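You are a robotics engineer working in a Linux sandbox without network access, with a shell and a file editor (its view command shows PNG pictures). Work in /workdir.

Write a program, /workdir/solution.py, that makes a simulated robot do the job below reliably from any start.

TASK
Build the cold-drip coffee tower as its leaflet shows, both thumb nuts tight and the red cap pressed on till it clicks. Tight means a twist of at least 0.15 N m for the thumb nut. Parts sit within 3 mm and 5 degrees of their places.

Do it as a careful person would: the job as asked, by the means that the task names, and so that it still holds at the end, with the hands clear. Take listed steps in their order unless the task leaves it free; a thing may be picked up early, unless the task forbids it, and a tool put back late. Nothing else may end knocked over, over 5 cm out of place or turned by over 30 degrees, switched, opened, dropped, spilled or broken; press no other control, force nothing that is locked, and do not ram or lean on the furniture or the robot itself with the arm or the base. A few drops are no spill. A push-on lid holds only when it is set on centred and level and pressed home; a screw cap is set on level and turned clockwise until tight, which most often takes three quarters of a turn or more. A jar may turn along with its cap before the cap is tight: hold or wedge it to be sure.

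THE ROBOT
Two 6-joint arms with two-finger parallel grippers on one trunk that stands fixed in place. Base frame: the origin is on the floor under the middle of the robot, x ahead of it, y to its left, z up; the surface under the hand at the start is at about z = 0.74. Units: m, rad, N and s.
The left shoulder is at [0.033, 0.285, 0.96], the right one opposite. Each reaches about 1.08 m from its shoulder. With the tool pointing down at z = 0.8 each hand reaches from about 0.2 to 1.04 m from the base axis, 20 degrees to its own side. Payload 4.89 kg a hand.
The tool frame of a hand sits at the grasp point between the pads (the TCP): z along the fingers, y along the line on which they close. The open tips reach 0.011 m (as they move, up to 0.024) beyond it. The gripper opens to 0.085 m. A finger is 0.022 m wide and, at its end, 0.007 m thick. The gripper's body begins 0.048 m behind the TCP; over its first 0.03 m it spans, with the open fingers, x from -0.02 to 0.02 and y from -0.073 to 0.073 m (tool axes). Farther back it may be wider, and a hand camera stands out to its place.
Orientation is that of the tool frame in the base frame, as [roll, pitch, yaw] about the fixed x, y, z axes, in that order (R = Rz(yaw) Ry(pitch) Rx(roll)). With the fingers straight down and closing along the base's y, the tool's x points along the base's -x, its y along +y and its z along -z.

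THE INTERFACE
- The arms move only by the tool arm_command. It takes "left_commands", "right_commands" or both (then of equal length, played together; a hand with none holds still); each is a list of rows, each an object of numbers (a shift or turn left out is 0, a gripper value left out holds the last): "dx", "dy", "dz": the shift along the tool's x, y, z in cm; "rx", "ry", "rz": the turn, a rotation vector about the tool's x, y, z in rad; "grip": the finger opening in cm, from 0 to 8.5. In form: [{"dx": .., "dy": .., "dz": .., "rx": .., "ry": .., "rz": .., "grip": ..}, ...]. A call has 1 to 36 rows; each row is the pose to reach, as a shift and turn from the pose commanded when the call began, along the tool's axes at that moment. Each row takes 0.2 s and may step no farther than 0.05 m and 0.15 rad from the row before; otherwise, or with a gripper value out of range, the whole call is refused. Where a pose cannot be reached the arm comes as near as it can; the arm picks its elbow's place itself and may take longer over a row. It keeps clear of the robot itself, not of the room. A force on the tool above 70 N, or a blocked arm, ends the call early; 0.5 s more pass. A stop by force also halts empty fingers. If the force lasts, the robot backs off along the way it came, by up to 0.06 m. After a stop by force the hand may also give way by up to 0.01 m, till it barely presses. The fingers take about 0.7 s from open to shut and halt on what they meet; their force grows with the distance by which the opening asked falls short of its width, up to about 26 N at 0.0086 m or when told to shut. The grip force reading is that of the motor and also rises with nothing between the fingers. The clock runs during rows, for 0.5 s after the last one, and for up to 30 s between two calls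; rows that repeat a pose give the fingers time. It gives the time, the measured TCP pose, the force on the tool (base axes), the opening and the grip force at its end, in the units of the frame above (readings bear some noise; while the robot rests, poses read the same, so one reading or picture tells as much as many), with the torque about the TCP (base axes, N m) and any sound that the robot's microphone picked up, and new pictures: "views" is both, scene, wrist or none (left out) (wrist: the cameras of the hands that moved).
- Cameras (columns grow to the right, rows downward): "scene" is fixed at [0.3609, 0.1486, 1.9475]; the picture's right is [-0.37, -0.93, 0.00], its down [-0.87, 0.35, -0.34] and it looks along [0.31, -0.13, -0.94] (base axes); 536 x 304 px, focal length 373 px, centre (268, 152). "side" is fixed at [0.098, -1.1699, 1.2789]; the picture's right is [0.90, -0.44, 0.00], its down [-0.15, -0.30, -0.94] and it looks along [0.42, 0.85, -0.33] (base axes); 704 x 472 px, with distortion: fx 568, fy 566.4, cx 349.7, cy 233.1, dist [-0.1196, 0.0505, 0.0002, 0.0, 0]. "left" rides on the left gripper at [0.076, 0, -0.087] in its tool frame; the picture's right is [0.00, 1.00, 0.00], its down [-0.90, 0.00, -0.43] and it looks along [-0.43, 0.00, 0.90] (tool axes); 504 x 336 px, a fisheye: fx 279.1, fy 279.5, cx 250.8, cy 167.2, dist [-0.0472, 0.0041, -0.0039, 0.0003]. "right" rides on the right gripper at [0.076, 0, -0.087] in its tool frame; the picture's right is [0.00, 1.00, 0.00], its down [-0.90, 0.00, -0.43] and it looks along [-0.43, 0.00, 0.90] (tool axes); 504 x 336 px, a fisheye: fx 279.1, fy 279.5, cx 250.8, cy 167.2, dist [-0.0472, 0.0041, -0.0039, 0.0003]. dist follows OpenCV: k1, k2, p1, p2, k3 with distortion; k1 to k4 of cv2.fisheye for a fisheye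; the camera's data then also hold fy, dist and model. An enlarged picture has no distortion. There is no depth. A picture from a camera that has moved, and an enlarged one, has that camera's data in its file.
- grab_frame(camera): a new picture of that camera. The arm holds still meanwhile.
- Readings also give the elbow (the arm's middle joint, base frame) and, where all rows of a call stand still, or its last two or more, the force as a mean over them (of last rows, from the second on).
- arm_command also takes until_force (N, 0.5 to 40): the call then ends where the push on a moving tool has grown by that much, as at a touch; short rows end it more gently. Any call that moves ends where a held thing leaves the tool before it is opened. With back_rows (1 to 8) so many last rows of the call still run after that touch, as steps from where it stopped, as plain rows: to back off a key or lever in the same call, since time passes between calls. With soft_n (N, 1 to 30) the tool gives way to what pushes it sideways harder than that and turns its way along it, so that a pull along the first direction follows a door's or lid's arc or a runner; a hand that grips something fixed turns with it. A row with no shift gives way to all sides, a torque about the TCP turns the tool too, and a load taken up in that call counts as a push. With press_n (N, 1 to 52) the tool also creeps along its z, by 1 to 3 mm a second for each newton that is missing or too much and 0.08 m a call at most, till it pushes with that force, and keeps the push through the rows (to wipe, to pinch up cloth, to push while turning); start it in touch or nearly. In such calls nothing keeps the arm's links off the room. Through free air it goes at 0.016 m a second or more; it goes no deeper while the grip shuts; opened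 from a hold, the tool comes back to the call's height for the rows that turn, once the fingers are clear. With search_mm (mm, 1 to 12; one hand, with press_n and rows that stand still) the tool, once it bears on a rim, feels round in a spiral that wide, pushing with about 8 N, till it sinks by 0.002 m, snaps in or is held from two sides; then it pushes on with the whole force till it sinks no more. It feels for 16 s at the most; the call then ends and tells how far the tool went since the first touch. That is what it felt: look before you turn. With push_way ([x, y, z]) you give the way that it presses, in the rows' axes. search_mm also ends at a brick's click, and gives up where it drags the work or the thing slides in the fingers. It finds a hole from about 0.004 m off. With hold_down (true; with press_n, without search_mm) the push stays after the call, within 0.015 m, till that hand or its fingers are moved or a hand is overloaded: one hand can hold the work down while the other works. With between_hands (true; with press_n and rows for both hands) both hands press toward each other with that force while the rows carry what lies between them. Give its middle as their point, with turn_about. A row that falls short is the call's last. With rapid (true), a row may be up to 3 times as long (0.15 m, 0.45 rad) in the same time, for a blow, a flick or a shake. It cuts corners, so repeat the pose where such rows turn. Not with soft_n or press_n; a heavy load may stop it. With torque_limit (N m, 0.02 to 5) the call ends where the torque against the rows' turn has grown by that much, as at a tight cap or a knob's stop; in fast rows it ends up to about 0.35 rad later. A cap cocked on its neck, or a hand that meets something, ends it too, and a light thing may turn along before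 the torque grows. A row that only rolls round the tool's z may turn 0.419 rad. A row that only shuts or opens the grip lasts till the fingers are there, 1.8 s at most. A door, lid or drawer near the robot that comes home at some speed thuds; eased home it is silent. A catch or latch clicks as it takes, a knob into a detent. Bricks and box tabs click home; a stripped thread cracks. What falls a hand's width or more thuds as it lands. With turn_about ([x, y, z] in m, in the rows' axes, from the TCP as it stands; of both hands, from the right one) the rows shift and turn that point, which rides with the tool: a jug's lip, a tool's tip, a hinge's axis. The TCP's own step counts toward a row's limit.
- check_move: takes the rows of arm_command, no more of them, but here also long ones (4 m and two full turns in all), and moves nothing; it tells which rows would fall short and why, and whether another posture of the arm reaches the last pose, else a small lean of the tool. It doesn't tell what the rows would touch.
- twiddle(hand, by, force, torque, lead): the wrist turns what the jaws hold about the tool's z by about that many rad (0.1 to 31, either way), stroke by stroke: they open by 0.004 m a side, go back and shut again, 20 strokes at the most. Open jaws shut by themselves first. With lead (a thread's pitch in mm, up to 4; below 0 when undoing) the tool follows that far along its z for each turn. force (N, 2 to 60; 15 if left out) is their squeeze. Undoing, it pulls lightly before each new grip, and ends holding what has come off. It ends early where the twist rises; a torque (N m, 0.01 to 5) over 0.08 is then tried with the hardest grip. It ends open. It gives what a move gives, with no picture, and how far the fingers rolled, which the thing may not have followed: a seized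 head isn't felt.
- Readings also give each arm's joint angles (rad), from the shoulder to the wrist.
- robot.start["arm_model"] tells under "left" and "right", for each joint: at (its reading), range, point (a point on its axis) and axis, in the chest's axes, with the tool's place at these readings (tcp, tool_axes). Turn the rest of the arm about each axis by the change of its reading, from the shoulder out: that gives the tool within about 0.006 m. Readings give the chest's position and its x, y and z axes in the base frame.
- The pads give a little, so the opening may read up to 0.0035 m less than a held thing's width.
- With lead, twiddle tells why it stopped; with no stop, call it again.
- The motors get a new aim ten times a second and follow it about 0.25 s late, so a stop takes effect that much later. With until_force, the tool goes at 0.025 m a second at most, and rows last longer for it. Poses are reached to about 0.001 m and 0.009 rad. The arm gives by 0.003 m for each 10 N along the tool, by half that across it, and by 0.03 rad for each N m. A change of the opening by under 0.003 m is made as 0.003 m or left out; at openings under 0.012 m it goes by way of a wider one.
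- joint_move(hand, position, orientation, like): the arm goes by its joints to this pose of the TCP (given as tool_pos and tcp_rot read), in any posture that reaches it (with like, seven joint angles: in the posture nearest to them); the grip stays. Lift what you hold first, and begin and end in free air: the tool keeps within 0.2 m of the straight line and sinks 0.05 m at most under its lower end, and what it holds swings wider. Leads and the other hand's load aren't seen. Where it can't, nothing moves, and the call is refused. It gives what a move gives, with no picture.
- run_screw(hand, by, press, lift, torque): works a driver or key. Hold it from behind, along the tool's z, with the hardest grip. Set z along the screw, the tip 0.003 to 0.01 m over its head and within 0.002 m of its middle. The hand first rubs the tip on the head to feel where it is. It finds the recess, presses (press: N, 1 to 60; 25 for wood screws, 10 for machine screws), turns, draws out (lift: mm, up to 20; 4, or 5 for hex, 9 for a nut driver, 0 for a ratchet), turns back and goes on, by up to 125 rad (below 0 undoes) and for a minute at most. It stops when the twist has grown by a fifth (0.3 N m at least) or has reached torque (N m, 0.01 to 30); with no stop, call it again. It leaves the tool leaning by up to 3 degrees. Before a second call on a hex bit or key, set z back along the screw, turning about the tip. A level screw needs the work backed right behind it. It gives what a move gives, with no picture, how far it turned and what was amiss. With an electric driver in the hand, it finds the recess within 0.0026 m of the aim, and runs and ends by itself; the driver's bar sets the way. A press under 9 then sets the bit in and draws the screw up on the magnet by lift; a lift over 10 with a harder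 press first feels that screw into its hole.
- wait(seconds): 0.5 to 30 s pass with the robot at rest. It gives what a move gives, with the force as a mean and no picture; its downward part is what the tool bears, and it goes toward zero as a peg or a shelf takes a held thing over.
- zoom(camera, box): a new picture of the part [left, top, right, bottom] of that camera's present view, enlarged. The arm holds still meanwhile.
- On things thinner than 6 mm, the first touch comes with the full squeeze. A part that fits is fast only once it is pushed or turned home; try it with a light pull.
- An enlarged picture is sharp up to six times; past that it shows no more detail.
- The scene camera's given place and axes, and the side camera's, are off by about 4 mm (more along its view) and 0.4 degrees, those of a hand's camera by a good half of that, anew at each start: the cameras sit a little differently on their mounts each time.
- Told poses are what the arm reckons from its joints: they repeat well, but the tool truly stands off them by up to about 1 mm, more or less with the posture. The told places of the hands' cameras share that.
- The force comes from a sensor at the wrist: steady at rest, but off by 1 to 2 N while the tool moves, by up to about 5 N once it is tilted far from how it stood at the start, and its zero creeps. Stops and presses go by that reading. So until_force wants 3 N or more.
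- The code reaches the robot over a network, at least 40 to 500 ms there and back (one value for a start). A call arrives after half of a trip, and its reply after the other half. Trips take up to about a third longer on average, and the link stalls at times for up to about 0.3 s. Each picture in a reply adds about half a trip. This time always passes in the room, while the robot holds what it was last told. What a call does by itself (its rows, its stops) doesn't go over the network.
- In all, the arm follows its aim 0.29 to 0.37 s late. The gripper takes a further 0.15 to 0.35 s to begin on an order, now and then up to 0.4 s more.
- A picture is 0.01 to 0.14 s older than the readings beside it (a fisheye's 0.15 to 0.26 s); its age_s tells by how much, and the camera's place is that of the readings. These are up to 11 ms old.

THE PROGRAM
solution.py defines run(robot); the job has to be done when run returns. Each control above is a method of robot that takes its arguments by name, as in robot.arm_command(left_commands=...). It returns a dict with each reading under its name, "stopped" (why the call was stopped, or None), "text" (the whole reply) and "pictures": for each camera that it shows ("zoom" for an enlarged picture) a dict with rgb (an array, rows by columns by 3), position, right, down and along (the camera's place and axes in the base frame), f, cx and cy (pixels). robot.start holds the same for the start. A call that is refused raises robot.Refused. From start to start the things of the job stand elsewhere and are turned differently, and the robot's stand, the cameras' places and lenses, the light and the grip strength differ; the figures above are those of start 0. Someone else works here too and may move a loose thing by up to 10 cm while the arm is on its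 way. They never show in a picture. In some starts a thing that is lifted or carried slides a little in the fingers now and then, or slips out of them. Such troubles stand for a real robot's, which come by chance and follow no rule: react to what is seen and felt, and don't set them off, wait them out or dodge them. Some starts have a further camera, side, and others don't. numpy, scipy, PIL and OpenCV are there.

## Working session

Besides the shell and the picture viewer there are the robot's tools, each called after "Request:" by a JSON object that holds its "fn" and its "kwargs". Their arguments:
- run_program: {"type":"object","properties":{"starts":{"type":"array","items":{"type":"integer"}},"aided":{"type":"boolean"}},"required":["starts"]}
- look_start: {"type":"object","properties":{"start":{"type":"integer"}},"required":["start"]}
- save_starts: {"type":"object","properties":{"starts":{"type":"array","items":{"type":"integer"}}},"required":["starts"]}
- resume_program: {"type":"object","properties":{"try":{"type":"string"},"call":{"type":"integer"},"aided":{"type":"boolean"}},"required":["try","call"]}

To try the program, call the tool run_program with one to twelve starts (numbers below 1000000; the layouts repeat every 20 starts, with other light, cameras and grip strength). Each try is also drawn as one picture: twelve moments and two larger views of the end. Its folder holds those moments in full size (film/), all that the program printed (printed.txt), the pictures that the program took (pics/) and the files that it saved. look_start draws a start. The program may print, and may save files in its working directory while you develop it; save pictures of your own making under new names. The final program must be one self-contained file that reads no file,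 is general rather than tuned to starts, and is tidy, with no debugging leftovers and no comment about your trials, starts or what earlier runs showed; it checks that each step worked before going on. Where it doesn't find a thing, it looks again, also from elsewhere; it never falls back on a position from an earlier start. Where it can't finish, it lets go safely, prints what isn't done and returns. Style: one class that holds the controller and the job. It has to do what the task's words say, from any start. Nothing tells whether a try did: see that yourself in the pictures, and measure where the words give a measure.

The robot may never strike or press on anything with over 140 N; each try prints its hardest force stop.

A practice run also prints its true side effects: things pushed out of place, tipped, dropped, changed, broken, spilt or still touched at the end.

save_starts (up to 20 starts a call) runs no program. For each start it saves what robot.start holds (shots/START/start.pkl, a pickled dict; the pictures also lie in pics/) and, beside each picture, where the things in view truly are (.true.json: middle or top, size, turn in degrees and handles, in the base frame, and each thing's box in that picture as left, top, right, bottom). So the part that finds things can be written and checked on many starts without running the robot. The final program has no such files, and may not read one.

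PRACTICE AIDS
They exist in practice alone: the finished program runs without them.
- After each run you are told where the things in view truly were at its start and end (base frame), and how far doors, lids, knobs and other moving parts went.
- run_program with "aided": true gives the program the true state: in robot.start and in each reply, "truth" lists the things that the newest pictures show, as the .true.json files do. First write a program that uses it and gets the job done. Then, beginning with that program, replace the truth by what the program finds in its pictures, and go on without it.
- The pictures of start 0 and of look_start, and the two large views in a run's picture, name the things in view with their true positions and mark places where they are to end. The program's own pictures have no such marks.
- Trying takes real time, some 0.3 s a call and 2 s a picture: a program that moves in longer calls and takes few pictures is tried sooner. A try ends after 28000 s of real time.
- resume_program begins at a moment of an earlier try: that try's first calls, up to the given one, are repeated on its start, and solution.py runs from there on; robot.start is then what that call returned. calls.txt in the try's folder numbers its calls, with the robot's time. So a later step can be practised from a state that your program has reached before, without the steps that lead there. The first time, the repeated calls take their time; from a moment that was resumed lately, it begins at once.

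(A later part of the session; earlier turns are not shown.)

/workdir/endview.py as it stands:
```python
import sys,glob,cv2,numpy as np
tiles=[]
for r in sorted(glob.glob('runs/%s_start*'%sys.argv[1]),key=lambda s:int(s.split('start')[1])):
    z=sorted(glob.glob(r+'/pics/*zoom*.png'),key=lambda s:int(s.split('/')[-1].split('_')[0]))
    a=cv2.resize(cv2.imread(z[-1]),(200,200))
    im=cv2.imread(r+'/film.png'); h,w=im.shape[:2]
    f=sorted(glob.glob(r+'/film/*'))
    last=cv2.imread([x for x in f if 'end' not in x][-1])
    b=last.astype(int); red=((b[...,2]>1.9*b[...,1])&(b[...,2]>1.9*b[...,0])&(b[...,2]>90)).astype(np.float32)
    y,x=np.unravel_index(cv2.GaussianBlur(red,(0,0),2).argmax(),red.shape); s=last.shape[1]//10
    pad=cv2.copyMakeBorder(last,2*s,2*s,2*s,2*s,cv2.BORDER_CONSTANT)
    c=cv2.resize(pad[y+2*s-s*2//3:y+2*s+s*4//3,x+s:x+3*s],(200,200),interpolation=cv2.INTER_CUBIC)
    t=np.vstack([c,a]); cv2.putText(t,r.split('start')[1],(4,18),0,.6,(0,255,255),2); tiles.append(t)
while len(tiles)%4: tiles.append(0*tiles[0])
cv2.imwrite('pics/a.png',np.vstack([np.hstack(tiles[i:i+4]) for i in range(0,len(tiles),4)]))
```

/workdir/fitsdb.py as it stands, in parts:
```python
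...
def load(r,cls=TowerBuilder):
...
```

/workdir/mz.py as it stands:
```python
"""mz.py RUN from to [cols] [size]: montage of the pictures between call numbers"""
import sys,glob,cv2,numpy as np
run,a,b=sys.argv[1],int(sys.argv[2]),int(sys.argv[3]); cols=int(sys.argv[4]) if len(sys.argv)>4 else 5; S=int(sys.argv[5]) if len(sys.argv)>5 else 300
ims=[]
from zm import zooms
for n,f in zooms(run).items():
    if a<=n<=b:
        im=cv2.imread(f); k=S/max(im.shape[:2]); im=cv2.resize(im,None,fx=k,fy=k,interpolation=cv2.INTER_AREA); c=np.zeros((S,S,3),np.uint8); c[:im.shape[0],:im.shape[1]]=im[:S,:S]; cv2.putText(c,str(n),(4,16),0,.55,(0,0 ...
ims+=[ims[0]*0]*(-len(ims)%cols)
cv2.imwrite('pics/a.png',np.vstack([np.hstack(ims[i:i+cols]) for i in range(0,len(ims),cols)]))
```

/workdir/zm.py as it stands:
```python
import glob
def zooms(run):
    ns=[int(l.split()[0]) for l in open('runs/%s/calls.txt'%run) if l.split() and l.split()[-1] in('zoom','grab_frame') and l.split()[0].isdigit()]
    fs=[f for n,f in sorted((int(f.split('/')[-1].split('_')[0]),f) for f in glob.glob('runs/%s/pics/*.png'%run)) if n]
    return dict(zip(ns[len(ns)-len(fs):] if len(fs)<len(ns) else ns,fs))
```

Request:
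{"fn": "run_program", "kwargs": {"starts": [93,94,95,96,97,98,99,100]}}

```text
start 93: the program ran to its end; ended at 1339 s after 560 calls; force stops 0; side effects: none; picture: runs/036_start93/film.png
truly, at the start (base frame, m): drip tower base middle [0.572, 0.112, 0.763], turned -54.0 degrees; small carafe middle [0.76, 0.522, 0.784], turned -126.0 degrees; drip collar middle [0.532, 0.369, 0.753], turned -91.0 degrees; lower post middle [0.74, -0.13, 0.815], turned -90.0 degrees; upper post middle [0.74, -0.25, 0.805], turned -90.0 degrees; lower post middle [0.74, -0.19, 0.815], turned -90.0 degrees; upper post middle [0.74, -0.31, 0.805], turned -90.0 degrees; dark shelf middle [0.66, -0.215, 0.758], turned -90.0 degrees; pale shelf middle [0.568, -0.215, 0.758], turned -90.0 degrees; amber grounds glass middle [0.751, 0.406, 0.788], turned -91.0 degrees; stone filter middle [0.663, 0.539, 0.773], turned 93.0 degrees; drip spreader middle [0.55, 0.511, 0.754], turned -91.0 degrees; blue water glass middle [0.653, 0.419, 0.795], turned -91.0 degrees; drip valve middle [0.697, 0.341, 0.809], turned -91.0 degrees; tank lid middle [0.559, 0.439, 0.753], turned -91.0 degrees; thumb nut middle [0.497, -0.099, 0.752], turned -55.0 degrees
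truly, at the end (base frame, m): drip tower base middle [0.572, 0.112, 0.763], turned -54.0 degrees; small carafe middle [0.571, 0.112, 0.802], turned -167.0 degrees; drip collar middle [0.571, 0.113, 0.843], turned -148.0 degrees; lower post middle [0.529, 0.172, 0.833], turned -145.0 degrees; upper post middle [0.529, 0.172, 0.943], turned -146.0 degrees; lower post middle [0.615, 0.052, 0.833], turned -56.0 degrees; upper post middle [0.615, 0.052, 0.943], turned -56.0 degrees; dark shelf middle [0.572, 0.112, 0.876], turned 126.0 degrees; pale shelf middle [0.571, 0.113, 0.988], turned -54.0 degrees; amber grounds glass middle [0.571, 0.112, 0.904], turned -129.0 degrees; stone filter middle [0.571, 0.112, 0.915], turned 40.0 degrees; drip spreader middle [0.57, 0.112, 0.951], turned -174.0 degrees; blue water glass middle [0.57, 0.113, 1.023], turned -130.0 degrees; drip valve middle [0.57, 0.113, 1.035], turned -116.0 degrees; tank lid middle [0.57, 0.113, 1.076], turned -129.0 degrees; thumb nut middle [0.615, 0.052, 1.002], turned -52.0 degrees
pale shelf: it slipped out of the fingers
The tower is built, both nuts are tight and the cap has clicked.

start 94: the program ran to its end; ended at 1699 s after 688 calls; force stops 0; side effects: none; picture: runs/036_start94/film.png
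truly, at the start (base frame, m): drip tower base middle [0.695, -0.01, 0.763], turned -69.0 degrees; small carafe middle [0.887, 0.389, 0.784], turned -91.0 degrees; drip collar middle [0.69, 0.279, 0.753], turned 126.0 degrees; lower post middle [0.89, -0.23, 0.815], turned -90.0 degrees; upper post middle [0.89, -0.35, 0.805], turned -90.0 degrees; lower post middle [0.89, -0.29, 0.815], turned -90.0 degrees; upper post middle [0.89, -0.41, 0.805], turned -90.0 degrees; dark shelf middle [0.81, -0.315, 0.758], turned -90.0 degrees; pale shelf middle [0.726, -0.343, 0.758], turned -94.0 degrees; amber grounds glass middle [0.878, 0.285, 0.788], turned -90.0 degrees; stone filter middle [0.775, 0.387, 0.773], turned -90.0 degrees; drip spreader middle [0.696, 0.472, 0.753], turned 33.0 degrees; blue water glass middle [0.78, 0.297, 0.795], turned -90.0 degrees; drip valve middle [0.825, 0.22, 0.809], turned -90.0 degrees; tank lid middle [0.699, 0.371, 0.753], turned 95.0 degrees; thumb nut middle [0.633, -0.211, 0.752], turned -40.0 degrees
truly, at the end (base frame, m): drip tower base middle [0.695, -0.01, 0.763], turned -69.0 degrees; small carafe middle [0.694, -0.009, 0.802], turned -115.0 degrees; drip collar middle [0.694, -0.009, 0.843], turned 101.0 degrees; lower post middle [0.722, -0.079, 0.833], turned -70.0 degrees; upper post middle [0.722, -0.079, 0.943], turned -70.0 degrees; lower post middle [0.668, 0.059, 0.833], turned -159.0 degrees; upper post middle [0.668, 0.059, 0.943], turned 20.0 degrees; dark shelf middle [0.695, -0.01, 0.876], turned -68.0 degrees; pale shelf middle [0.695, -0.009, 0.988], turned 111.0 degrees; amber grounds glass middle [0.694, -0.01, 0.904], turned -114.0 degrees; stone filter middle [0.694, -0.01, 0.915], turned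 -128.0 degrees; drip spreader middle [0.693, -0.01, 0.951], turned 3.0 degrees; blue water glass middle [0.695, -0.009, 1.023], turned -54.0 degrees; drip valve middle [0.694, -0.009, 1.035], turned -28.0 degrees; tank lid middle [0.694, -0.009, 1.076], turned 131.0 degrees; thumb nut middle [0.668, 0.059, 1.002], turned -52.0 degrees
pale shelf: its seat was not where it was expected
nut: it is not where it was seen
The tower is built, both nuts are tight and the cap has clicked.

start 95: the program ran to its end; ended at 1395 s after 556 calls; force stops 0; side effects: none; picture: runs/036_start95/film.png
truly, at the start (base frame, m): drip tower base middle [0.839, 0.024, 0.763], turned -54.0 degrees; small carafe middle [0.94, 0.47, 0.784], turned 95.0 degrees; drip collar middle [0.731, 0.304, 0.753], turned -90.0 degrees; lower post middle [0.94, -0.18, 0.815], turned -90.0 degrees; upper post middle [0.94, -0.3, 0.805], turned -90.0 degrees; lower post middle [0.94, -0.24, 0.815], turned -90.0 degrees; upper post middle [0.94, -0.36, 0.805], turned -90.0 degrees; dark shelf middle [0.86, -0.265, 0.758], turned -90.0 degrees; pale shelf middle [0.726, -0.414, 0.757], turned 73.0 degrees; amber grounds glass middle [0.949, 0.345, 0.788], turned -90.0 degrees; stone filter middle [0.822, 0.432, 0.773], turned 4.0 degrees; drip spreader middle [0.705, 0.467, 0.755], turned -145.0 degrees; blue water glass middle [0.851, 0.357, 0.795], turned -90.0 degrees; drip valve middle [0.896, 0.28, 0.809], turned -90.0 degrees; tank lid middle [0.756, 0.374, 0.753], turned -90.0 degrees; thumb nut middle [0.68, -0.156, 0.752], turned 44.0 degrees
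truly, at the end (base frame, m): drip tower base middle [0.768, 0.001, 0.763], turned -55.0 degrees; small carafe middle [0.768, 0.001, 0.802], turned 56.0 degrees; drip collar middle [0.768, 0.001, 0.843], turned -144.0 degrees; lower post middle [0.811, -0.059, 0.833], turned -56.0 degrees; upper post middle [0.811, -0.059, 0.943], turned -56.0 degrees; lower post middle [0.725, 0.061, 0.833], turned -55.0 degrees; upper post middle [0.725, 0.061, 0.943], turned -56.0 degrees; dark shelf middle [0.768, 0.001, 0.876], turned 125.0 degrees; pale shelf middle [0.768, 0.002, 0.988], turned -54.0 degrees; amber grounds glass middle [0.768, 0.001, 0.904], turned -161.0 degrees; stone filter middle [0.768, 0.001, 0.915], turned -81.0 degrees; drip spreader middle [0.767, 0.001, 0.951], turned -126.0 degrees; blue water glass middle [0.768, 0.002, 1.023], turned -40.0 degrees; drip valve middle [0.768, 0.002, 1.035], turned -69.0 degrees; tank lid middle [0.768, 0.002, 1.076], turned 36.0 degrees; thumb nut middle [0.811, -0.059, 1.002], turned -65.0 degrees
The tower is built, both nuts are tight and the cap has clicked.

start 96: the program ran to its end; ended at 1403 s after 537 calls; force stops 0; side effects: none; picture: runs/036_start96/film.png
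truly, at the start (base frame, m): drip tower base middle [0.69, 0.021, 0.763], turned -101.0 degrees; small carafe middle [0.906, 0.452, 0.784], turned -94.0 degrees; drip collar middle [0.683, 0.324, 0.753], turned -94.0 degrees; lower post middle [0.89, -0.18, 0.815], turned -90.0 degrees; upper post middle [0.89, -0.3, 0.805], turned -90.0 degrees; lower post middle [0.89, -0.24, 0.815], turned -90.0 degrees; upper post middle [0.89, -0.36, 0.805], turned -90.0 degrees; dark shelf middle [0.798, -0.434, 0.746], turned -179.0 degrees; pale shelf middle [0.718, -0.265, 0.758], turned -90.0 degrees; amber grounds glass middle [0.903, 0.35, 0.788], turned -94.0 degrees; stone filter middle [0.807, 0.459, 0.773], turned -94.0 degrees; drip spreader middle [0.731, 0.484, 0.754], turned -70.0 degrees; blue water glass middle [0.806, 0.368, 0.795], turned -94.0 degrees; drip valve middle [0.846, 0.289, 0.809], turned -94.0 degrees; tank lid middle [0.712, 0.392, 0.753], turned -94.0 degrees; thumb nut middle [0.816, -0.183, 0.752], turned 157.0 degrees
truly, at the end (base frame, m): drip tower base middle [0.69, 0.021, 0.763], turned -101.0 degrees; small carafe middle [0.689, 0.021, 0.802], turned -135.0 degrees; drip collar middle [0.689, 0.02, 0.843], turned -151.0 degrees; lower post middle [0.675, -0.052, 0.833], turned -103.0 degrees; upper post middle [0.675, -0.052, 0.943], turned -104.0 degrees; lower post middle [0.704, 0.093, 0.833], turned 167.0 degrees; upper post middle [0.705, 0.094, 0.943], turned -103.0 degrees; dark shelf middle [0.69, 0.021, 0.876], turned -102.0 degrees; pale shelf middle [0.69, 0.022, 0.988], turned -102.0 degrees; amber grounds glass middle [0.69, 0.022, 0.904], turned -120.0 degrees; stone filter middle [0.691, 0.022, 0.915], turned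 -134.0 degrees; drip spreader middle [0.691, 0.022, 0.951], turned -112.0 degrees; blue water glass middle [0.69, 0.021, 1.023], turned -90.0 degrees; drip valve middle [0.69, 0.021, 1.035], turned -60.0 degrees; tank lid middle [0.69, 0.021, 1.076], turned -74.0 degrees; thumb nut middle [0.675, -0.052, 1.002], turned 145.0 degrees
The tower is built, both nuts are tight and the cap has clicked.

start 97: the program ran to its end; ended at 1237 s after 567 calls; force stops 0; side effects: none; picture: runs/036_start97/film.png
truly, at the start (base frame, m): drip tower base middle [0.666, -0.016, 0.763], turned -75.0 degrees; small carafe middle [0.847, 0.398, 0.784], turned -88.0 degrees; drip collar middle [0.638, 0.248, 0.753], turned -88.0 degrees; lower post middle [0.84, -0.23, 0.815], turned -90.0 degrees; upper post middle [0.84, -0.35, 0.805], turned -90.0 degrees; lower post middle [0.84, -0.29, 0.815], turned -90.0 degrees; upper post middle [0.84, -0.41, 0.805], turned -90.0 degrees; dark shelf middle [0.76, -0.315, 0.758], turned -90.0 degrees; pale shelf middle [0.628, -0.5, 0.746], turned 174.0 degrees; amber grounds glass middle [0.854, 0.296, 0.788], turned -88.0 degrees; stone filter middle [0.751, 0.414, 0.773], turned -102.0 degrees; drip spreader middle [0.66, 0.418, 0.754], turned -171.0 degrees; blue water glass middle [0.756, 0.304, 0.795], turned -88.0 degrees; drip valve middle [0.804, 0.229, 0.809], turned -88.0 degrees; tank lid middle [0.66, 0.319, 0.753], turned -88.0 degrees; thumb nut middle [0.646, -0.213, 0.752], turned 80.0 degrees
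truly, at the end (base frame, m): drip tower base middle [0.666, -0.016, 0.763], turned -75.0 degrees; small carafe middle [0.666, -0.017, 0.802], turned -133.0 degrees; drip collar middle [0.665, -0.017, 0.843], turned -177.0 degrees; lower post middle [0.647, 0.056, 0.833], turned -166.0 degrees; upper post middle [0.685, -0.087, 0.943], turned -75.0 degrees; lower post middle [0.685, -0.088, 0.833], turned -166.0 degrees; upper post middle [0.647, 0.056, 0.943], turned 14.0 degrees; dark shelf middle [0.666, -0.016, 0.876], turned -76.0 degrees; pale shelf middle [0.666, -0.015, 0.988], turned -75.0 degrees; amber grounds glass middle [0.665, -0.016, 0.904], turned -118.0 degrees; stone filter middle [0.665, -0.017, 0.915], turned -148.0 degrees; drip spreader middle [0.665, -0.017, 0.951], turned 143.0 degrees; blue water glass middle [0.666, -0.016, 1.023], turned -88.0 degrees; drip valve middle [0.666, -0.015, 1.035], turned -28.0 degrees; tank lid middle [0.666, -0.015, 1.076], turned -58.0 degrees; thumb nut middle [0.685, -0.087, 1.002], turned 77.0 degrees
collar: the fingers did not close on it
The tower is built, both nuts are tight and the cap has clicked.

start 98: the program ran to its end; ended at 1334 s after 554 calls; force stops 0; side effects: none; picture: runs/036_start98/film.png
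truly, at the start (base frame, m): drip tower base middle [0.63, 0.118, 0.763], turned -76.0 degrees; small carafe middle [0.775, 0.537, 0.784], turned -90.0 degrees; drip collar middle [0.56, 0.395, 0.753], turned -90.0 degrees; lower post middle [0.786, -0.081, 0.815], turned -90.0 degrees; upper post middle [0.786, -0.201, 0.805], turned -90.0 degrees; lower post middle [0.786, -0.141, 0.815], turned -90.0 degrees; upper post middle [0.786, -0.261, 0.805], turned -90.0 degrees; dark shelf middle [0.706, -0.166, 0.758], turned -90.0 degrees; pale shelf middle [0.559, -0.203, 0.759], turned 168.0 degrees; amber grounds glass middle [0.814, 0.412, 0.788], turned -133.0 degrees; stone filter middle [0.699, 0.537, 0.773], turned 107.0 degrees; drip spreader middle [0.575, 0.537, 0.754], turned -90.0 degrees; blue water glass middle [0.623, 0.617, 0.791], turned 68.0 degrees; drip valve middle [0.725, 0.37, 0.809], turned -90.0 degrees; tank lid middle [0.585, 0.465, 0.753], turned -90.0 degrees; thumb nut middle [0.551, -0.075, 0.752], turned 20.0 degrees
truly, at the end (base frame, m): drip tower base middle [0.63, 0.118, 0.763], turned -76.0 degrees; small carafe middle [0.629, 0.118, 0.802], turned -122.0 degrees; drip collar middle [0.63, 0.118, 0.843], turned -140.0 degrees; lower post middle [0.613, 0.19, 0.833], turned -167.0 degrees; upper post middle [0.613, 0.19, 0.943], turned 103.0 degrees; lower post middle [0.648, 0.046, 0.833], turned -167.0 degrees; upper post middle [0.648, 0.046, 0.943], turned -77.0 degrees; dark shelf middle [0.631, 0.118, 0.876], turned -76.0 degrees; pale shelf middle [0.631, 0.119, 0.988], turned -77.0 degrees; amber grounds glass middle [0.63, 0.118, 0.904], turned -164.0 degrees; stone filter middle [0.631, 0.118, 0.915], turned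 76.0 degrees; drip spreader middle [0.63, 0.118, 0.951], turned -166.0 degrees; blue water glass middle [0.63, 0.119, 1.023], turned 21.0 degrees; drip valve middle [0.63, 0.12, 1.035], turned -106.0 degrees; tank lid middle [0.63, 0.12, 1.076], turned -121.0 degrees; thumb nut middle [0.613, 0.19, 1.002], turned -76.0 degrees
The tower is built, both nuts are tight and the cap has clicked.

start 99: the program ran to its end; ended at 1374 s after 609 calls; force stops 0; side effects: none; picture: runs/036_start99/film.png
truly, at the start (base frame, m): drip tower base middle [0.695, 0.0, 0.763], turned -79.0 degrees; small carafe middle [0.793, 0.378, 0.784], turned 26.0 degrees; drip collar middle [0.56, 0.245, 0.753], turned -90.0 degrees; lower post middle [0.79, -0.23, 0.815], turned -90.0 degrees; upper post middle [0.79, -0.35, 0.805], turned -90.0 degrees; lower post middle [0.79, -0.29, 0.815], turned -90.0 degrees; upper post middle [0.79, -0.41, 0.805], turned -90.0 degrees; dark shelf middle [0.71, -0.315, 0.758], turned -90.0 degrees; pale shelf middle [0.618, -0.315, 0.758], turned -90.0 degrees; amber grounds glass middle [0.778, 0.285, 0.788], turned -90.0 degrees; stone filter middle [0.636, 0.396, 0.773], turned 101.0 degrees; drip spreader middle [0.539, 0.472, 0.753], turned 50.0 degrees; blue water glass middle [0.68, 0.297, 0.795], turned -90.0 degrees; drip valve middle [0.725, 0.22, 0.809], turned -90.0 degrees; tank lid middle [0.585, 0.315, 0.753], turned -90.0 degrees; thumb nut middle [0.553, -0.208, 0.752], turned 165.0 degrees
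truly, at the end (base frame, m): drip tower base middle [0.695, 0.0, 0.763], turned -79.0 degrees; small carafe middle [0.695, 0.001, 0.802], turned -8.0 degrees; drip collar middle [0.695, 0.0, 0.843], turned -141.0 degrees; lower post middle [0.681, 0.073, 0.833], turned -170.0 degrees; upper post middle [0.71, -0.072, 0.943], turned -80.0 degrees; lower post middle [0.71, -0.072, 0.833], turned -79.0 degrees; upper post middle [0.681, 0.073, 0.943], turned 99.0 degrees; dark shelf middle [0.695, 0.0, 0.876], turned -79.0 degrees; pale shelf middle [0.695, 0.001, 0.988], turned 101.0 degrees; amber grounds glass middle [0.694, 0.001, 0.904], turned -105.0 degrees; stone filter middle [0.693, 0.001, 0.915], turned 68.0 degrees; drip spreader middle [0.694, 0.001, 0.951], turned 4.0 degrees; blue water glass middle [0.696, 0.0, 1.023], turned -63.0 degrees; drip valve middle [0.696, 0.001, 1.035], turned 26.0 degrees; tank lid middle [0.696, 0.0, 1.076], turned -49.0 degrees; thumb nut middle [0.71, -0.072, 1.002], turned 150.0 degrees
lower post: it slipped out of the fingers
cap: it is not where it was seen
The tower is built, both nuts are tight and the cap has clicked.

start 100: the program ran to its end; ended at 1337 s after 615 calls; force stops 0; side effects: none; picture: runs/036_start100/film.png
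truly, at the start (base frame, m): drip tower base middle [0.616, 0.105, 0.763], turned -84.0 degrees; small carafe middle [0.784, 0.509, 0.784], turned 71.0 degrees; drip collar middle [0.56, 0.345, 0.753], turned -90.0 degrees; lower post middle [0.79, -0.13, 0.815], turned -90.0 degrees; upper post middle [0.79, -0.25, 0.805], turned -90.0 degrees; lower post middle [0.79, -0.19, 0.815], turned -90.0 degrees; upper post middle [0.79, -0.31, 0.805], turned -90.0 degrees; dark shelf middle [0.71, -0.215, 0.758], turned -90.0 degrees; pale shelf middle [0.568, -0.358, 0.756], turned 9.0 degrees; amber grounds glass middle [0.778, 0.385, 0.788], turned -90.0 degrees; stone filter middle [0.675, 0.487, 0.773], turned -90.0 degrees; drip spreader middle [0.574, 0.518, 0.755], turned -88.0 degrees; blue water glass middle [0.66, 0.568, 0.791], turned -95.0 degrees; drip valve middle [0.725, 0.32, 0.809], turned -90.0 degrees; tank lid middle [0.571, 0.438, 0.753], turned -88.0 degrees; thumb nut middle [0.546, -0.108, 0.752], turned 104.0 degrees
truly, at the end (base frame, m): drip tower base middle [0.616, 0.105, 0.763], turned -84.0 degrees; small carafe middle [0.616, 0.105, 0.802], turned 33.0 degrees; drip collar middle [0.616, 0.106, 0.843], turned -113.0 degrees; lower post middle [0.608, 0.179, 0.833], turned -174.0 degrees; upper post middle [0.608, 0.179, 0.943], turned 96.0 degrees; lower post middle [0.624, 0.032, 0.833], turned -175.0 degrees; upper post middle [0.625, 0.032, 0.943], turned -85.0 degrees; dark shelf middle [0.616, 0.106, 0.876], turned -84.0 degrees; pale shelf middle [0.616, 0.106, 0.988], turned 96.0 degrees; amber grounds glass middle [0.616, 0.105, 0.904], turned -129.0 degrees; stone filter middle [0.615, 0.104, 0.915], turned -180.0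 degrees; drip spreader middle [0.615, 0.105, 0.951], turned -154.0 degrees; blue water glass middle [0.616, 0.105, 1.023], turned -149.0 degrees; drip valve middle [0.616, 0.105, 1.035], turned -114.0 degrees; tank lid middle [0.616, 0.105, 1.076], turned -127.0 degrees; thumb nut middle [0.608, 0.179, 1.002], turned 77.0 degrees
nut: it slipped out of the fingers
nut: it is not where it was seen
The tower is built, both nuts are tight and the cap has clicked.
```

```bash
cd /workdir && cmp core.py solution.py && python endview.py 036 && cp pics/a.png pics/b.png && python mz.py 036_start94 300 400 8 150
```

```text
(no output)
```

View /workdir/pics/b.png

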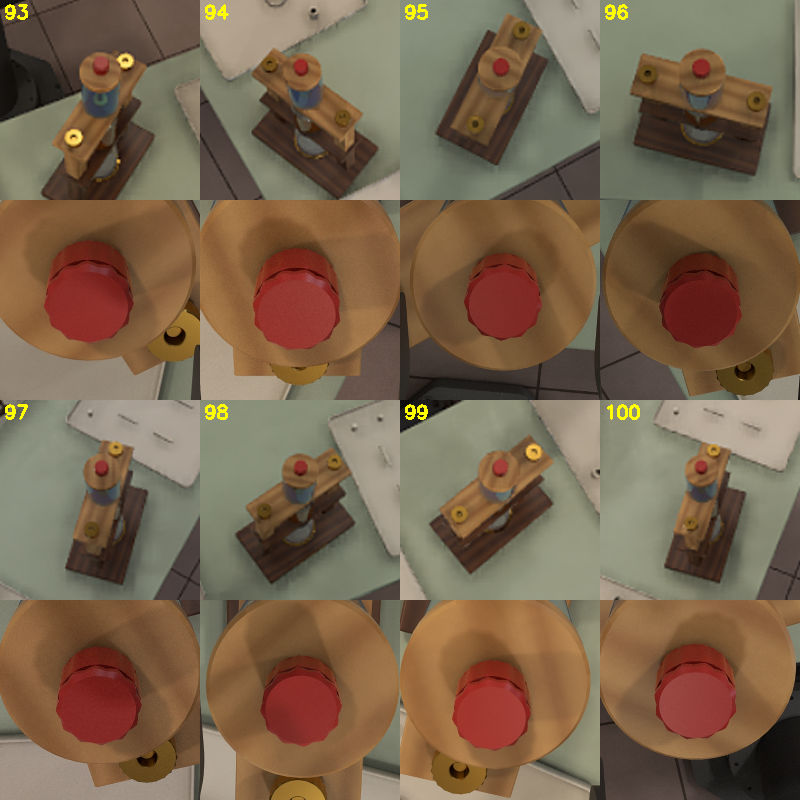

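View /workdir/pics/a.png

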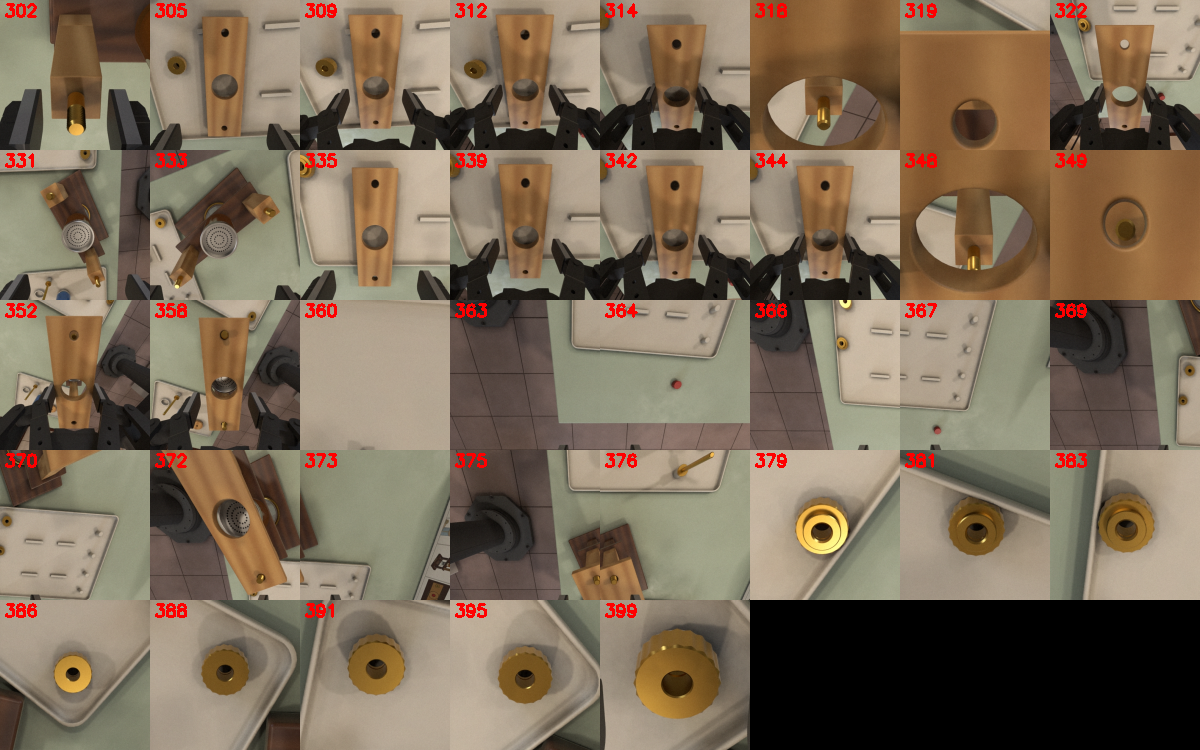

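```bash
cd /workdir && python mz.py 036_start94 305 322 4 380; sed -n 303,330p runs/036_start94/calls.txt | awk '{printf "%s:%s:%s ", $1,$2,substr($4,1,4)}'; python - <<'E'
from zm import zooms
import json
z=zooms('036_start94')
for n in (305,309,312,314,318,319,322,335,339,342,344,379):
    j=json.load(open(z[n].replace('.png','.json'))); print(n,[round(x,3) for x in j['position']],[round(x,2) for x in j['along']],[round(x,2) for x in j['right']])
E
```

```text
303:547.9:arm_ 304:552.6:arm_ 305:552.8:zoom 306:554.6:arm_ 307:559.9:arm_ 308:561.3:arm_ 309:561.6:zoom 310:563.3:arm_ 311:565.2:arm_ 312:565.5:zoom 313:567.8:arm_ 314:568.1:zoom 315:572.5:arm_ 316:577.8:arm_ 317:580.5:arm_ 318:580.8:zoom 319:581.3:zoom 320:586.9:arm_ 321:589.6:arm_ 322:589.9:zoom 323:592.0:arm_ 324:593.5:arm_ 325:597.6:arm_ 326:599.0:arm_ 327:600.5:arm_ 328:602.5:arm_ 329:607.8:arm_ 330:609.6:arm_ 305 [0.731, -0.27, 0.978] [-0.03, -0.43, -0.9] [1.0, -0.06, -0.01]
309 [0.732, -0.269, 0.88] [-0.03, -0.43, -0.9] [1.0, -0.07, 0.0]
312 [0.733, -0.27, 0.861] [-0.04, -0.43, -0.9] [1.0, -0.07, -0.01]
314 [0.733, -0.27, 0.861] [-0.04, -0.43, -0.9] [1.0, -0.07, -0.01]
318 [0.724, -0.084, 1.168] [-0.16, 0.43, -0.89] [-0.93, -0.36, -0.0]
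319 [0.724, -0.085, 1.168] [-0.16, 0.43, -0.89] [-0.93, -0.36, -0.0]
322 [0.733, -0.266, 0.97] [-0.04, -0.46, -0.89] [1.0, -0.07, -0.01]
335 [0.733, -0.268, 0.968] [-0.03, -0.44, -0.9] [1.0, -0.07, 0.0]
339 [0.732, -0.268, 0.88] [-0.03, -0.44, -0.9] [1.0, -0.07, 0.0]
342 [0.732, -0.269, 0.862] [-0.03, -0.44, -0.9] [1.0, -0.07, 0.0]
344 [0.733, -0.269, 0.862] [-0.03, -0.44, -0.9] [1.0, -0.07, -0.0]
379 [0.677, -0.311, 0.975] [-0.22, 0.38, -0.9] [-0.87, -0.5, 0.0]
```

View /workdir/pics/a.png

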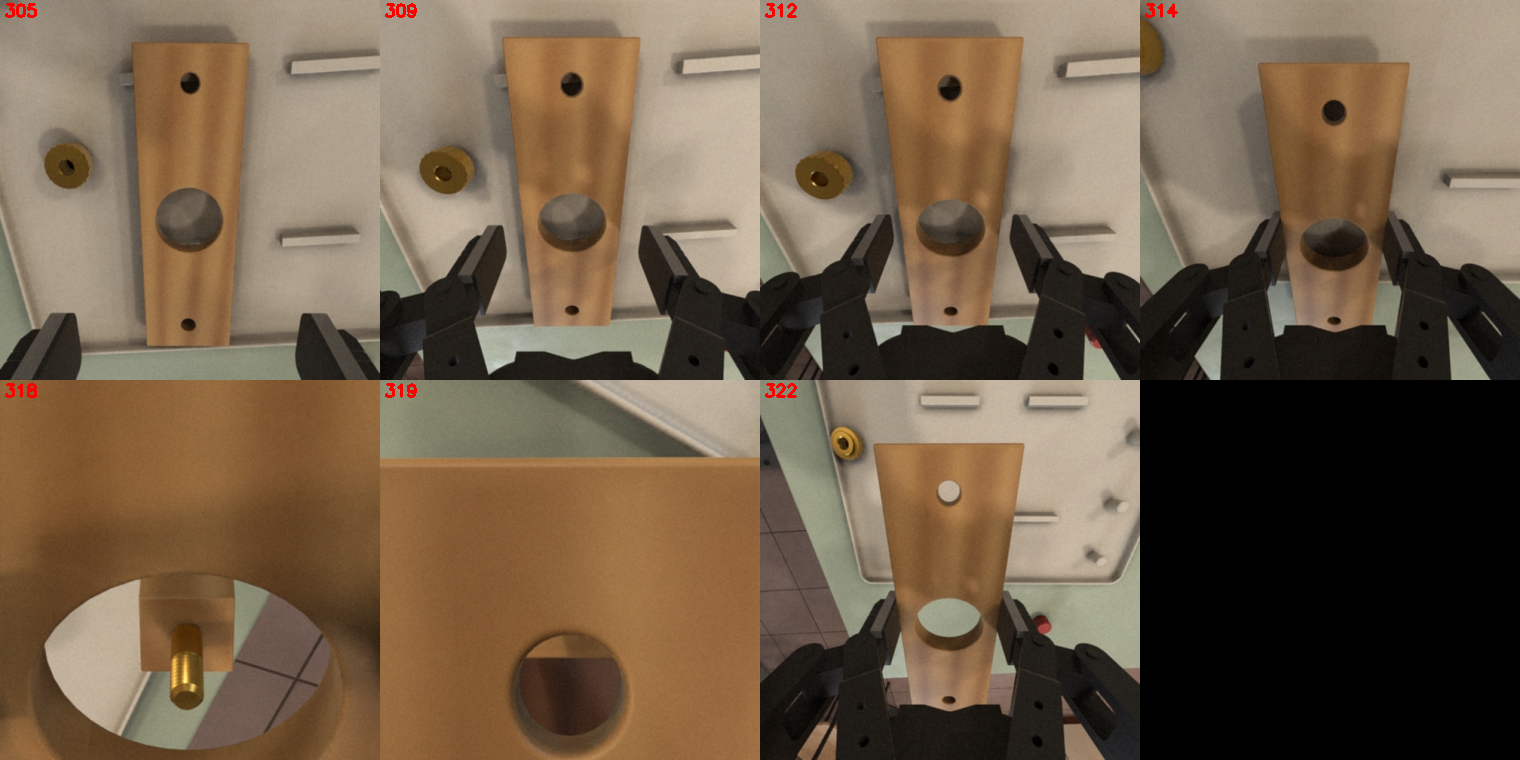

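```bash
cd /workdir && cat > solution.py <<'E'
import numpy as np, cv2
def run(robot):
    ims = []
    def show(tag, r):
        t = {x['name']: (np.round(x['centre'], 4).tolist(), x.get('tilt')) for x in r.get('truth', []) if 'centre' in x and x['name'] in ('pale shelf', 'thumb nut')}
        print(tag, r['right_tool_pos'], r['right_tcp_rot'], 'F', r['right_wrist_force'], 'w', r['right_grip_width'], 'g', r['right_grasp_force'], t, r.get('stopped'))
        if 'right' in r['pictures']:
            im = np.ascontiguousarray(r['pictures']['right']['rgb'][..., ::-1]); cv2.putText(im, tag, (4, 20), 0, .7, (0, 0, 255), 2); ims.append(im)
    show('start', robot.grab_frame(camera='right'))
    for g in (6.8, 6.4, 6.0, 5.6, 0.0):
        show(str(g), robot.arm_command(right_commands=[dict(grip=g)], views='wrist'))
    cv2.imwrite('close.png', np.vstack([np.hstack(ims[:3]), np.hstack(ims[3:])]))
E
```

```text
(no output)
```

Request:
{"fn": "resume_program", "kwargs": {"try": "runs/036_start94", "call": 312, "aided": true}}

```text
start 94: the program crashed; ended at 566 s after 1 calls; force stops 0; side effects: none; picture: runs/037_start94/film.png
truly, at the start (base frame, m): drip tower base middle [0.695, -0.01, 0.763], turned -69.0 degrees; small carafe middle [0.887, 0.389, 0.784], turned -91.0 degrees; drip collar middle [0.69, 0.279, 0.753], turned 126.0 degrees; lower post middle [0.89, -0.23, 0.815], turned -90.0 degrees; upper post middle [0.89, -0.35, 0.805], turned -90.0 degrees; lower post middle [0.89, -0.29, 0.815], turned -90.0 degrees; upper post middle [0.89, -0.41, 0.805], turned -90.0 degrees; dark shelf middle [0.81, -0.315, 0.758], turned -90.0 degrees; pale shelf middle [0.726, -0.343, 0.758], turned -94.0 degrees; amber grounds glass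 middle [0.878, 0.285, 0.788], turned -90.0 degrees; stone filter middle [0.775, 0.387, 0.773], turned -90.0 degrees; drip spreader middle [0.696, 0.472, 0.753], turned 33.0 degrees; blue water glass middle [0.78, 0.297, 0.795], turned -90.0 degrees; drip valve middle [0.825, 0.22, 0.809], turned -90.0 degrees; tank lid middle [0.699, 0.371, 0.753], turned 95.0 degrees; thumb nut middle [0.633, -0.211, 0.752], turned -40.0 degrees
truly, at the end (base frame, m): drip tower base middle [0.695, -0.01, 0.763], turned -69.0 degrees; small carafe middle [0.694, -0.01, 0.802], turned -115.0 degrees; drip collar middle [0.694, -0.009, 0.843], turned 101.0 degrees; lower post middle [0.722, -0.08, 0.833], turned -69.0 degrees; upper post middle [0.722, -0.08, 0.943], turned -68.0 degrees; lower post middle [0.668, 0.059, 0.833], turned -159.0 degrees; upper post middle [0.668, 0.059, 0.943], turned 22.0 degrees; dark shelf middle [0.694, -0.01, 0.876], turned -68.0 degrees; pale shelf middle [0.726, -0.343, 0.758], turned -94.0 degrees; amber grounds glass middle [0.694, -0.011, 0.904], turned -114.0 degrees; stone filter middle [0.694, -0.011, 0.915], turned -128.0 degrees; drip spreader middle [0.694, -0.01, 0.951], turned 3.0 degrees; blue water glass middle [0.78, 0.297, 0.795], turned -90.0 degrees; drip valve middle [0.825, 0.22, 0.809], turned -90.0 degrees; tank lid middle [0.699, 0.371, 0.753], turned 95.0 degrees; thumb nut middle [0.633, -0.211, 0.752], turned -40.0 degrees
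Traceback (most recent call last):
  File "solution.py", line 9, in run
    show('start', robot.grab_frame(camera='right'))
    ~~~~^^^^^^^^^^^^^^^^^^^^^^^^^^^^^^^^^^^^^^^^^^^
  File "solution.py", line 6, in show
    print(tag, r['right_tool_pos'], r['right_tcp_rot'], 'F', r['right_wrist_force'], 'w', r['right_grip_width'], 'g', r['right_grasp_force'], t, r.get('stopped'))
               ~^^^^^^^^^^^^^^^^^^
KeyError: 'right_tool_pos'
```

```bash
cd /workdir && sed -i "s/robot.grab_frame(camera='right')/robot.wait(seconds=0.5)/; s/for g in (6.8, 6.4, 6.0, 5.6, 0.0)/for g in (7.2, 6.8, 6.4, 6.0, 5.6, 0.0)/; s/r\['pictures'\]:/r.get('pictures', {}):/" solution.py && cp solution.py exp_close.py
```

```text
(no output)
```

Request:
{"fn": "resume_program", "kwargs": {"try": "runs/036_start94", "call": 312, "aided": true}}

```text
start 94: the program ran to its end; ended at 581 s after 7 calls; force stops 0; side effects: drip shelf top is still touched; picture: runs/038_start94/film.png
truly, at the start (base frame, m): drip tower base middle [0.695, -0.01, 0.763], turned -69.0 degrees; small carafe middle [0.887, 0.389, 0.784], turned -91.0 degrees; drip collar middle [0.69, 0.279, 0.753], turned 126.0 degrees; lower post middle [0.89, -0.23, 0.815], turned -90.0 degrees; upper post middle [0.89, -0.35, 0.805], turned -90.0 degrees; lower post middle [0.89, -0.29, 0.815], turned -90.0 degrees; upper post middle [0.89, -0.41, 0.805], turned -90.0 degrees; dark shelf middle [0.81, -0.315, 0.758], turned -90.0 degrees; pale shelf middle [0.726, -0.343, 0.758], turned -94.0 degrees; amber grounds glass middle [0.878, 0.285, 0.788], turned -90.0 degrees; stone filter middle [0.775, 0.387, 0.773], turned -90.0 degrees; drip spreader middle [0.696, 0.472, 0.753], turned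 33.0 degrees; blue water glass middle [0.78, 0.297, 0.795], turned -90.0 degrees; drip valve middle [0.825, 0.22, 0.809], turned -90.0 degrees; tank lid middle [0.699, 0.371, 0.753], turned 95.0 degrees; thumb nut middle [0.633, -0.211, 0.752], turned -40.0 degrees
truly, at the end (base frame, m): drip tower base middle [0.695, -0.01, 0.763], turned -69.0 degrees; small carafe middle [0.694, -0.01, 0.802], turned -115.0 degrees; drip collar middle [0.694, -0.009, 0.843], turned 101.0 degrees; lower post middle [0.722, -0.08, 0.833], turned -69.0 degrees; upper post middle [0.722, -0.08, 0.943], turned -68.0 degrees; lower post middle [0.668, 0.059, 0.833], turned -159.0 degrees; upper post middle [0.668, 0.059, 0.943], turned 22.0 degrees; dark shelf middle [0.694, -0.01, 0.876], turned -68.0 degrees; pale shelf middle [0.727, -0.343, 0.758], turned -94.0 degrees; amber grounds glass middle [0.694, -0.011, 0.904], turned -114.0 degrees; drip spreader middle [0.694, -0.01, 0.951], turned 3.0 degrees; blue water glass middle [0.78, 0.297, 0.795], turned -90.0 degrees; drip valve middle [0.825, 0.22, 0.809], turned -90.0 degrees; tank lid middle [0.699, 0.371, 0.753], turned 95.0 degrees; thumb nut middle [0.633, -0.211, 0.752], turned -40.0 degrees; thumb nut middle [0.658, -0.308, 0.752], turned 164.0 degrees
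start [0.7267, -0.3449, 0.7734] [-3.138, 0.0, 1.501] F [-0.8, 0.0, -0.3] w 0.0724 g 0.0 {'pale shelf': ([0.726, -0.343, 0.758], 0), 'thumb nut': ([0.658, -0.308, 0.752], 0)} None
7.2 [0.7267, -0.3449, 0.7734] [-3.138, 0.0, 1.501] F [-0.9, 0.3, -0.4] w 0.0724 g 0.1 {'pale shelf': ([0.726, -0.343, 0.758], 0), 'thumb nut': ([0.658, -0.308, 0.752], 0)} None
6.8 [0.7267, -0.3449, 0.7734] [-3.138, 0.0, 1.501] F [-0.6, 0.3, -0.3] w 0.0683 g 0.1 {'pale shelf': ([0.726, -0.343, 0.758], 0), 'thumb nut': ([0.658, -0.308, 0.752], 0)} None
6.4 [0.7267, -0.3449, 0.7734] [-3.138, 0.0, 1.501] F [-1.0, 0.4, -0.5] w 0.0645 g 0.1 {'pale shelf': ([0.726, -0.343, 0.758], 0), 'thumb nut': ([0.658, -0.308, 0.752], 0)} None
6.0 [0.7267, -0.3449, 0.7734] [-3.138, 0.0, 1.501] F [-0.8, 0.4, -0.3] w 0.0605 g 0.0 {'pale shelf': ([0.726, -0.343, 0.758], 0), 'thumb nut': ([0.658, -0.308, 0.752], 0)} None
5.6 [0.7267, -0.3449, 0.7734] [-3.137, 0.0, 1.501] F [-0.6, 0.0, -0.2] w 0.0581 g 2.9 {'pale shelf': ([0.727, -0.343, 0.758], 0), 'thumb nut': ([0.658, -0.308, 0.752], 0)} None
0.0 [0.7267, -0.3449, 0.7735] [-3.137, 0.0, 1.501] F [-0.5, 0.1, 0.0] w 0.0581 g 19.5 {'pale shelf': ([0.727, -0.343, 0.758], 0), 'thumb nut': ([0.658, -0.308, 0.752], 0)} None
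```

```bash
cd /workdir && cat > solution.py <<'E'
import numpy as np, cv2
def run(robot):
    def show(tag, r):
        t = {x['name']: (np.round(x['centre'], 4).tolist(), x.get('tilt')) for x in r.get('truth', []) if 'centre' in x and x['name'] in ('pale shelf', 'thumb nut')}
        print(tag, r['right_tool_pos'], r['right_tcp_rot'], 'F', r['right_wrist_force'], 'w', r['right_grip_width'], 'g', r['right_grasp_force'], t, r.get('stopped'), [l for l in r['text'].splitlines() if not l.startswith(('left', 'right_', 'chest'))])
    show('0', robot.arm_command(right_commands=[dict(grip=0.0)], views='wrist'))
    show('w', robot.arm_command(right_commands=[dict(grip=0.0)], views='wrist'))
E
```

```text
(no output)
```

Request:
{"fn": "resume_program", "kwargs": {"try": "runs/036_start94", "call": 312, "aided": true}}

```text
start 94: the program ran to its end; ended at 569 s after 2 calls; force stops 0; side effects: drip shelf top is still touched; picture: runs/039_start94/film.png
truly, at the start (base frame, m): drip tower base middle [0.695, -0.01, 0.763], turned -69.0 degrees; small carafe middle [0.887, 0.389, 0.784], turned -91.0 degrees; drip collar middle [0.69, 0.279, 0.753], turned 126.0 degrees; lower post middle [0.89, -0.23, 0.815], turned -90.0 degrees; upper post middle [0.89, -0.35, 0.805], turned -90.0 degrees; lower post middle [0.89, -0.29, 0.815], turned -90.0 degrees; upper post middle [0.89, -0.41, 0.805], turned -90.0 degrees; dark shelf middle [0.81, -0.315, 0.758], turned -90.0 degrees; pale shelf middle [0.726, -0.343, 0.758], turned -94.0 degrees; amber grounds glass middle [0.878, 0.285, 0.788], turned -90.0 degrees; stone filter middle [0.775, 0.387, 0.773], turned -90.0 degrees; drip spreader middle [0.696, 0.472, 0.753], turned 33.0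 degrees; blue water glass middle [0.78, 0.297, 0.795], turned -90.0 degrees; drip valve middle [0.825, 0.22, 0.809], turned -90.0 degrees; tank lid middle [0.699, 0.371, 0.753], turned 95.0 degrees; thumb nut middle [0.633, -0.211, 0.752], turned -40.0 degrees
truly, at the end (base frame, m): drip tower base middle [0.695, -0.01, 0.763], turned -69.0 degrees; small carafe middle [0.694, -0.01, 0.802], turned -115.0 degrees; drip collar middle [0.694, -0.009, 0.843], turned 101.0 degrees; lower post middle [0.722, -0.08, 0.833], turned -69.0 degrees; upper post middle [0.722, -0.08, 0.943], turned -68.0 degrees; lower post middle [0.668, 0.059, 0.833], turned -159.0 degrees; upper post middle [0.668, 0.059, 0.943], turned 22.0 degrees; dark shelf middle [0.694, -0.01, 0.876], turned -68.0 degrees; pale shelf middle [0.727, -0.343, 0.758], turned -94.0 degrees; amber grounds glass middle [0.694, -0.011, 0.904], turned -114.0 degrees; drip spreader middle [0.694, -0.01, 0.951], turned 3.0 degrees; blue water glass middle [0.78, 0.297, 0.795], turned -90.0 degrees; drip valve middle [0.825, 0.22, 0.809], turned -90.0 degrees; tank lid middle [0.699, 0.371, 0.753], turned 95.0 degrees; thumb nut middle [0.633, -0.211, 0.752], turned -40.0 degrees; thumb nut middle [0.658, -0.308, 0.752], turned 164.0 degrees
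0 [0.7267, -0.3449, 0.7734] [-3.138, 0.0, 1.501] F [-0.6, 0.0, -0.3] w 0.0581 g 20.9 {'pale shelf': ([0.727, -0.343, 0.758], 0), 'thumb nut': ([0.658, -0.308, 0.752], 0)} None ['time: 567.6', "right joints allow a turn about the tool's z of: [1.396, -4.538]"]
w [0.7267, -0.3449, 0.7734] [-3.138, 0.0, 1.501] F [-0.6, 0.4, -0.3] w 0.0581 g 21.0 {'pale shelf': ([0.727, -0.343, 0.758], 0), 'thumb nut': ([0.658, -0.308, 0.752], 0)} None ['time: 568.9', "right joints allow a turn about the tool's z of: [1.396, -4.538]"]
```

```bash
cd /workdir && cmp core.py core_v12.py && cp core.py solution.py && md5sum solution.py core_v12.py && wc -l solution.py && cat endview.py && ls runs | tail -20
```

```text
8ed30365527ecd2f93349ceffe797e8a  solution.py
8ed30365527ecd2f93349ceffe797e8a  core_v12.py
1641 solution.py
import sys,glob,cv2,numpy as np
tiles=[]
for r in sorted(glob.glob('runs/%s_start*'%sys.argv[1]),key=lambda s:int(s.split('start')[1])):
    z=sorted(glob.glob(r+'/pics/*zoom*.png'),key=lambda s:int(s.split('/')[-1].split('_')[0]))
    a=cv2.resize(cv2.imread(z[-1]),(200,200))
    im=cv2.imread(r+'/film.png'); h,w=im.shape[:2]
    f=sorted(glob.glob(r+'/film/*'))
    last=cv2.imread([x for x in f if 'end' not in x][-1])
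    b=last.astype(int); red=((b[...,2]>1.9*b[...,1])&(b[...,2]>1.9*b[...,0])&(b[...,2]>90)).astype(np.float32)
    y,x=np.unravel_index(cv2.GaussianBlur(red,(0,0),2).argmax(),red.shape); s=last.shape[1]//10
    pad=cv2.copyMakeBorder(last,2*s,2*s,2*s,2*s,cv2.BORDER_CONSTANT)
    c=cv2.resize(pad[y+2*s-s*2//3:y+2*s+s*4//3,x+s:x+3*s],(200,200),interpolation=cv2.INTER_CUBIC)
    t=np.vstack([c,a]); cv2.putText(t,r.split('start')[1],(4,18),0,.6,(0,255,255),2); tiles.append(t)
while len(tiles)%4: tiles.append(0*tiles[0])
cv2.imwrite('pics/a.png',np.vstack([np.hstack(tiles[i:i+4]) for i in range(0,len(tiles),4)]))
033_start86
033_start87
033_start88
033_start89
033_start90
033_start91
033_start92
034_start79
035_start79
036_start100
036_start93
036_start94
036_start95
036_start96
036_start97
036_start98
036_start99
037_start94
038_start94
039_start94
```

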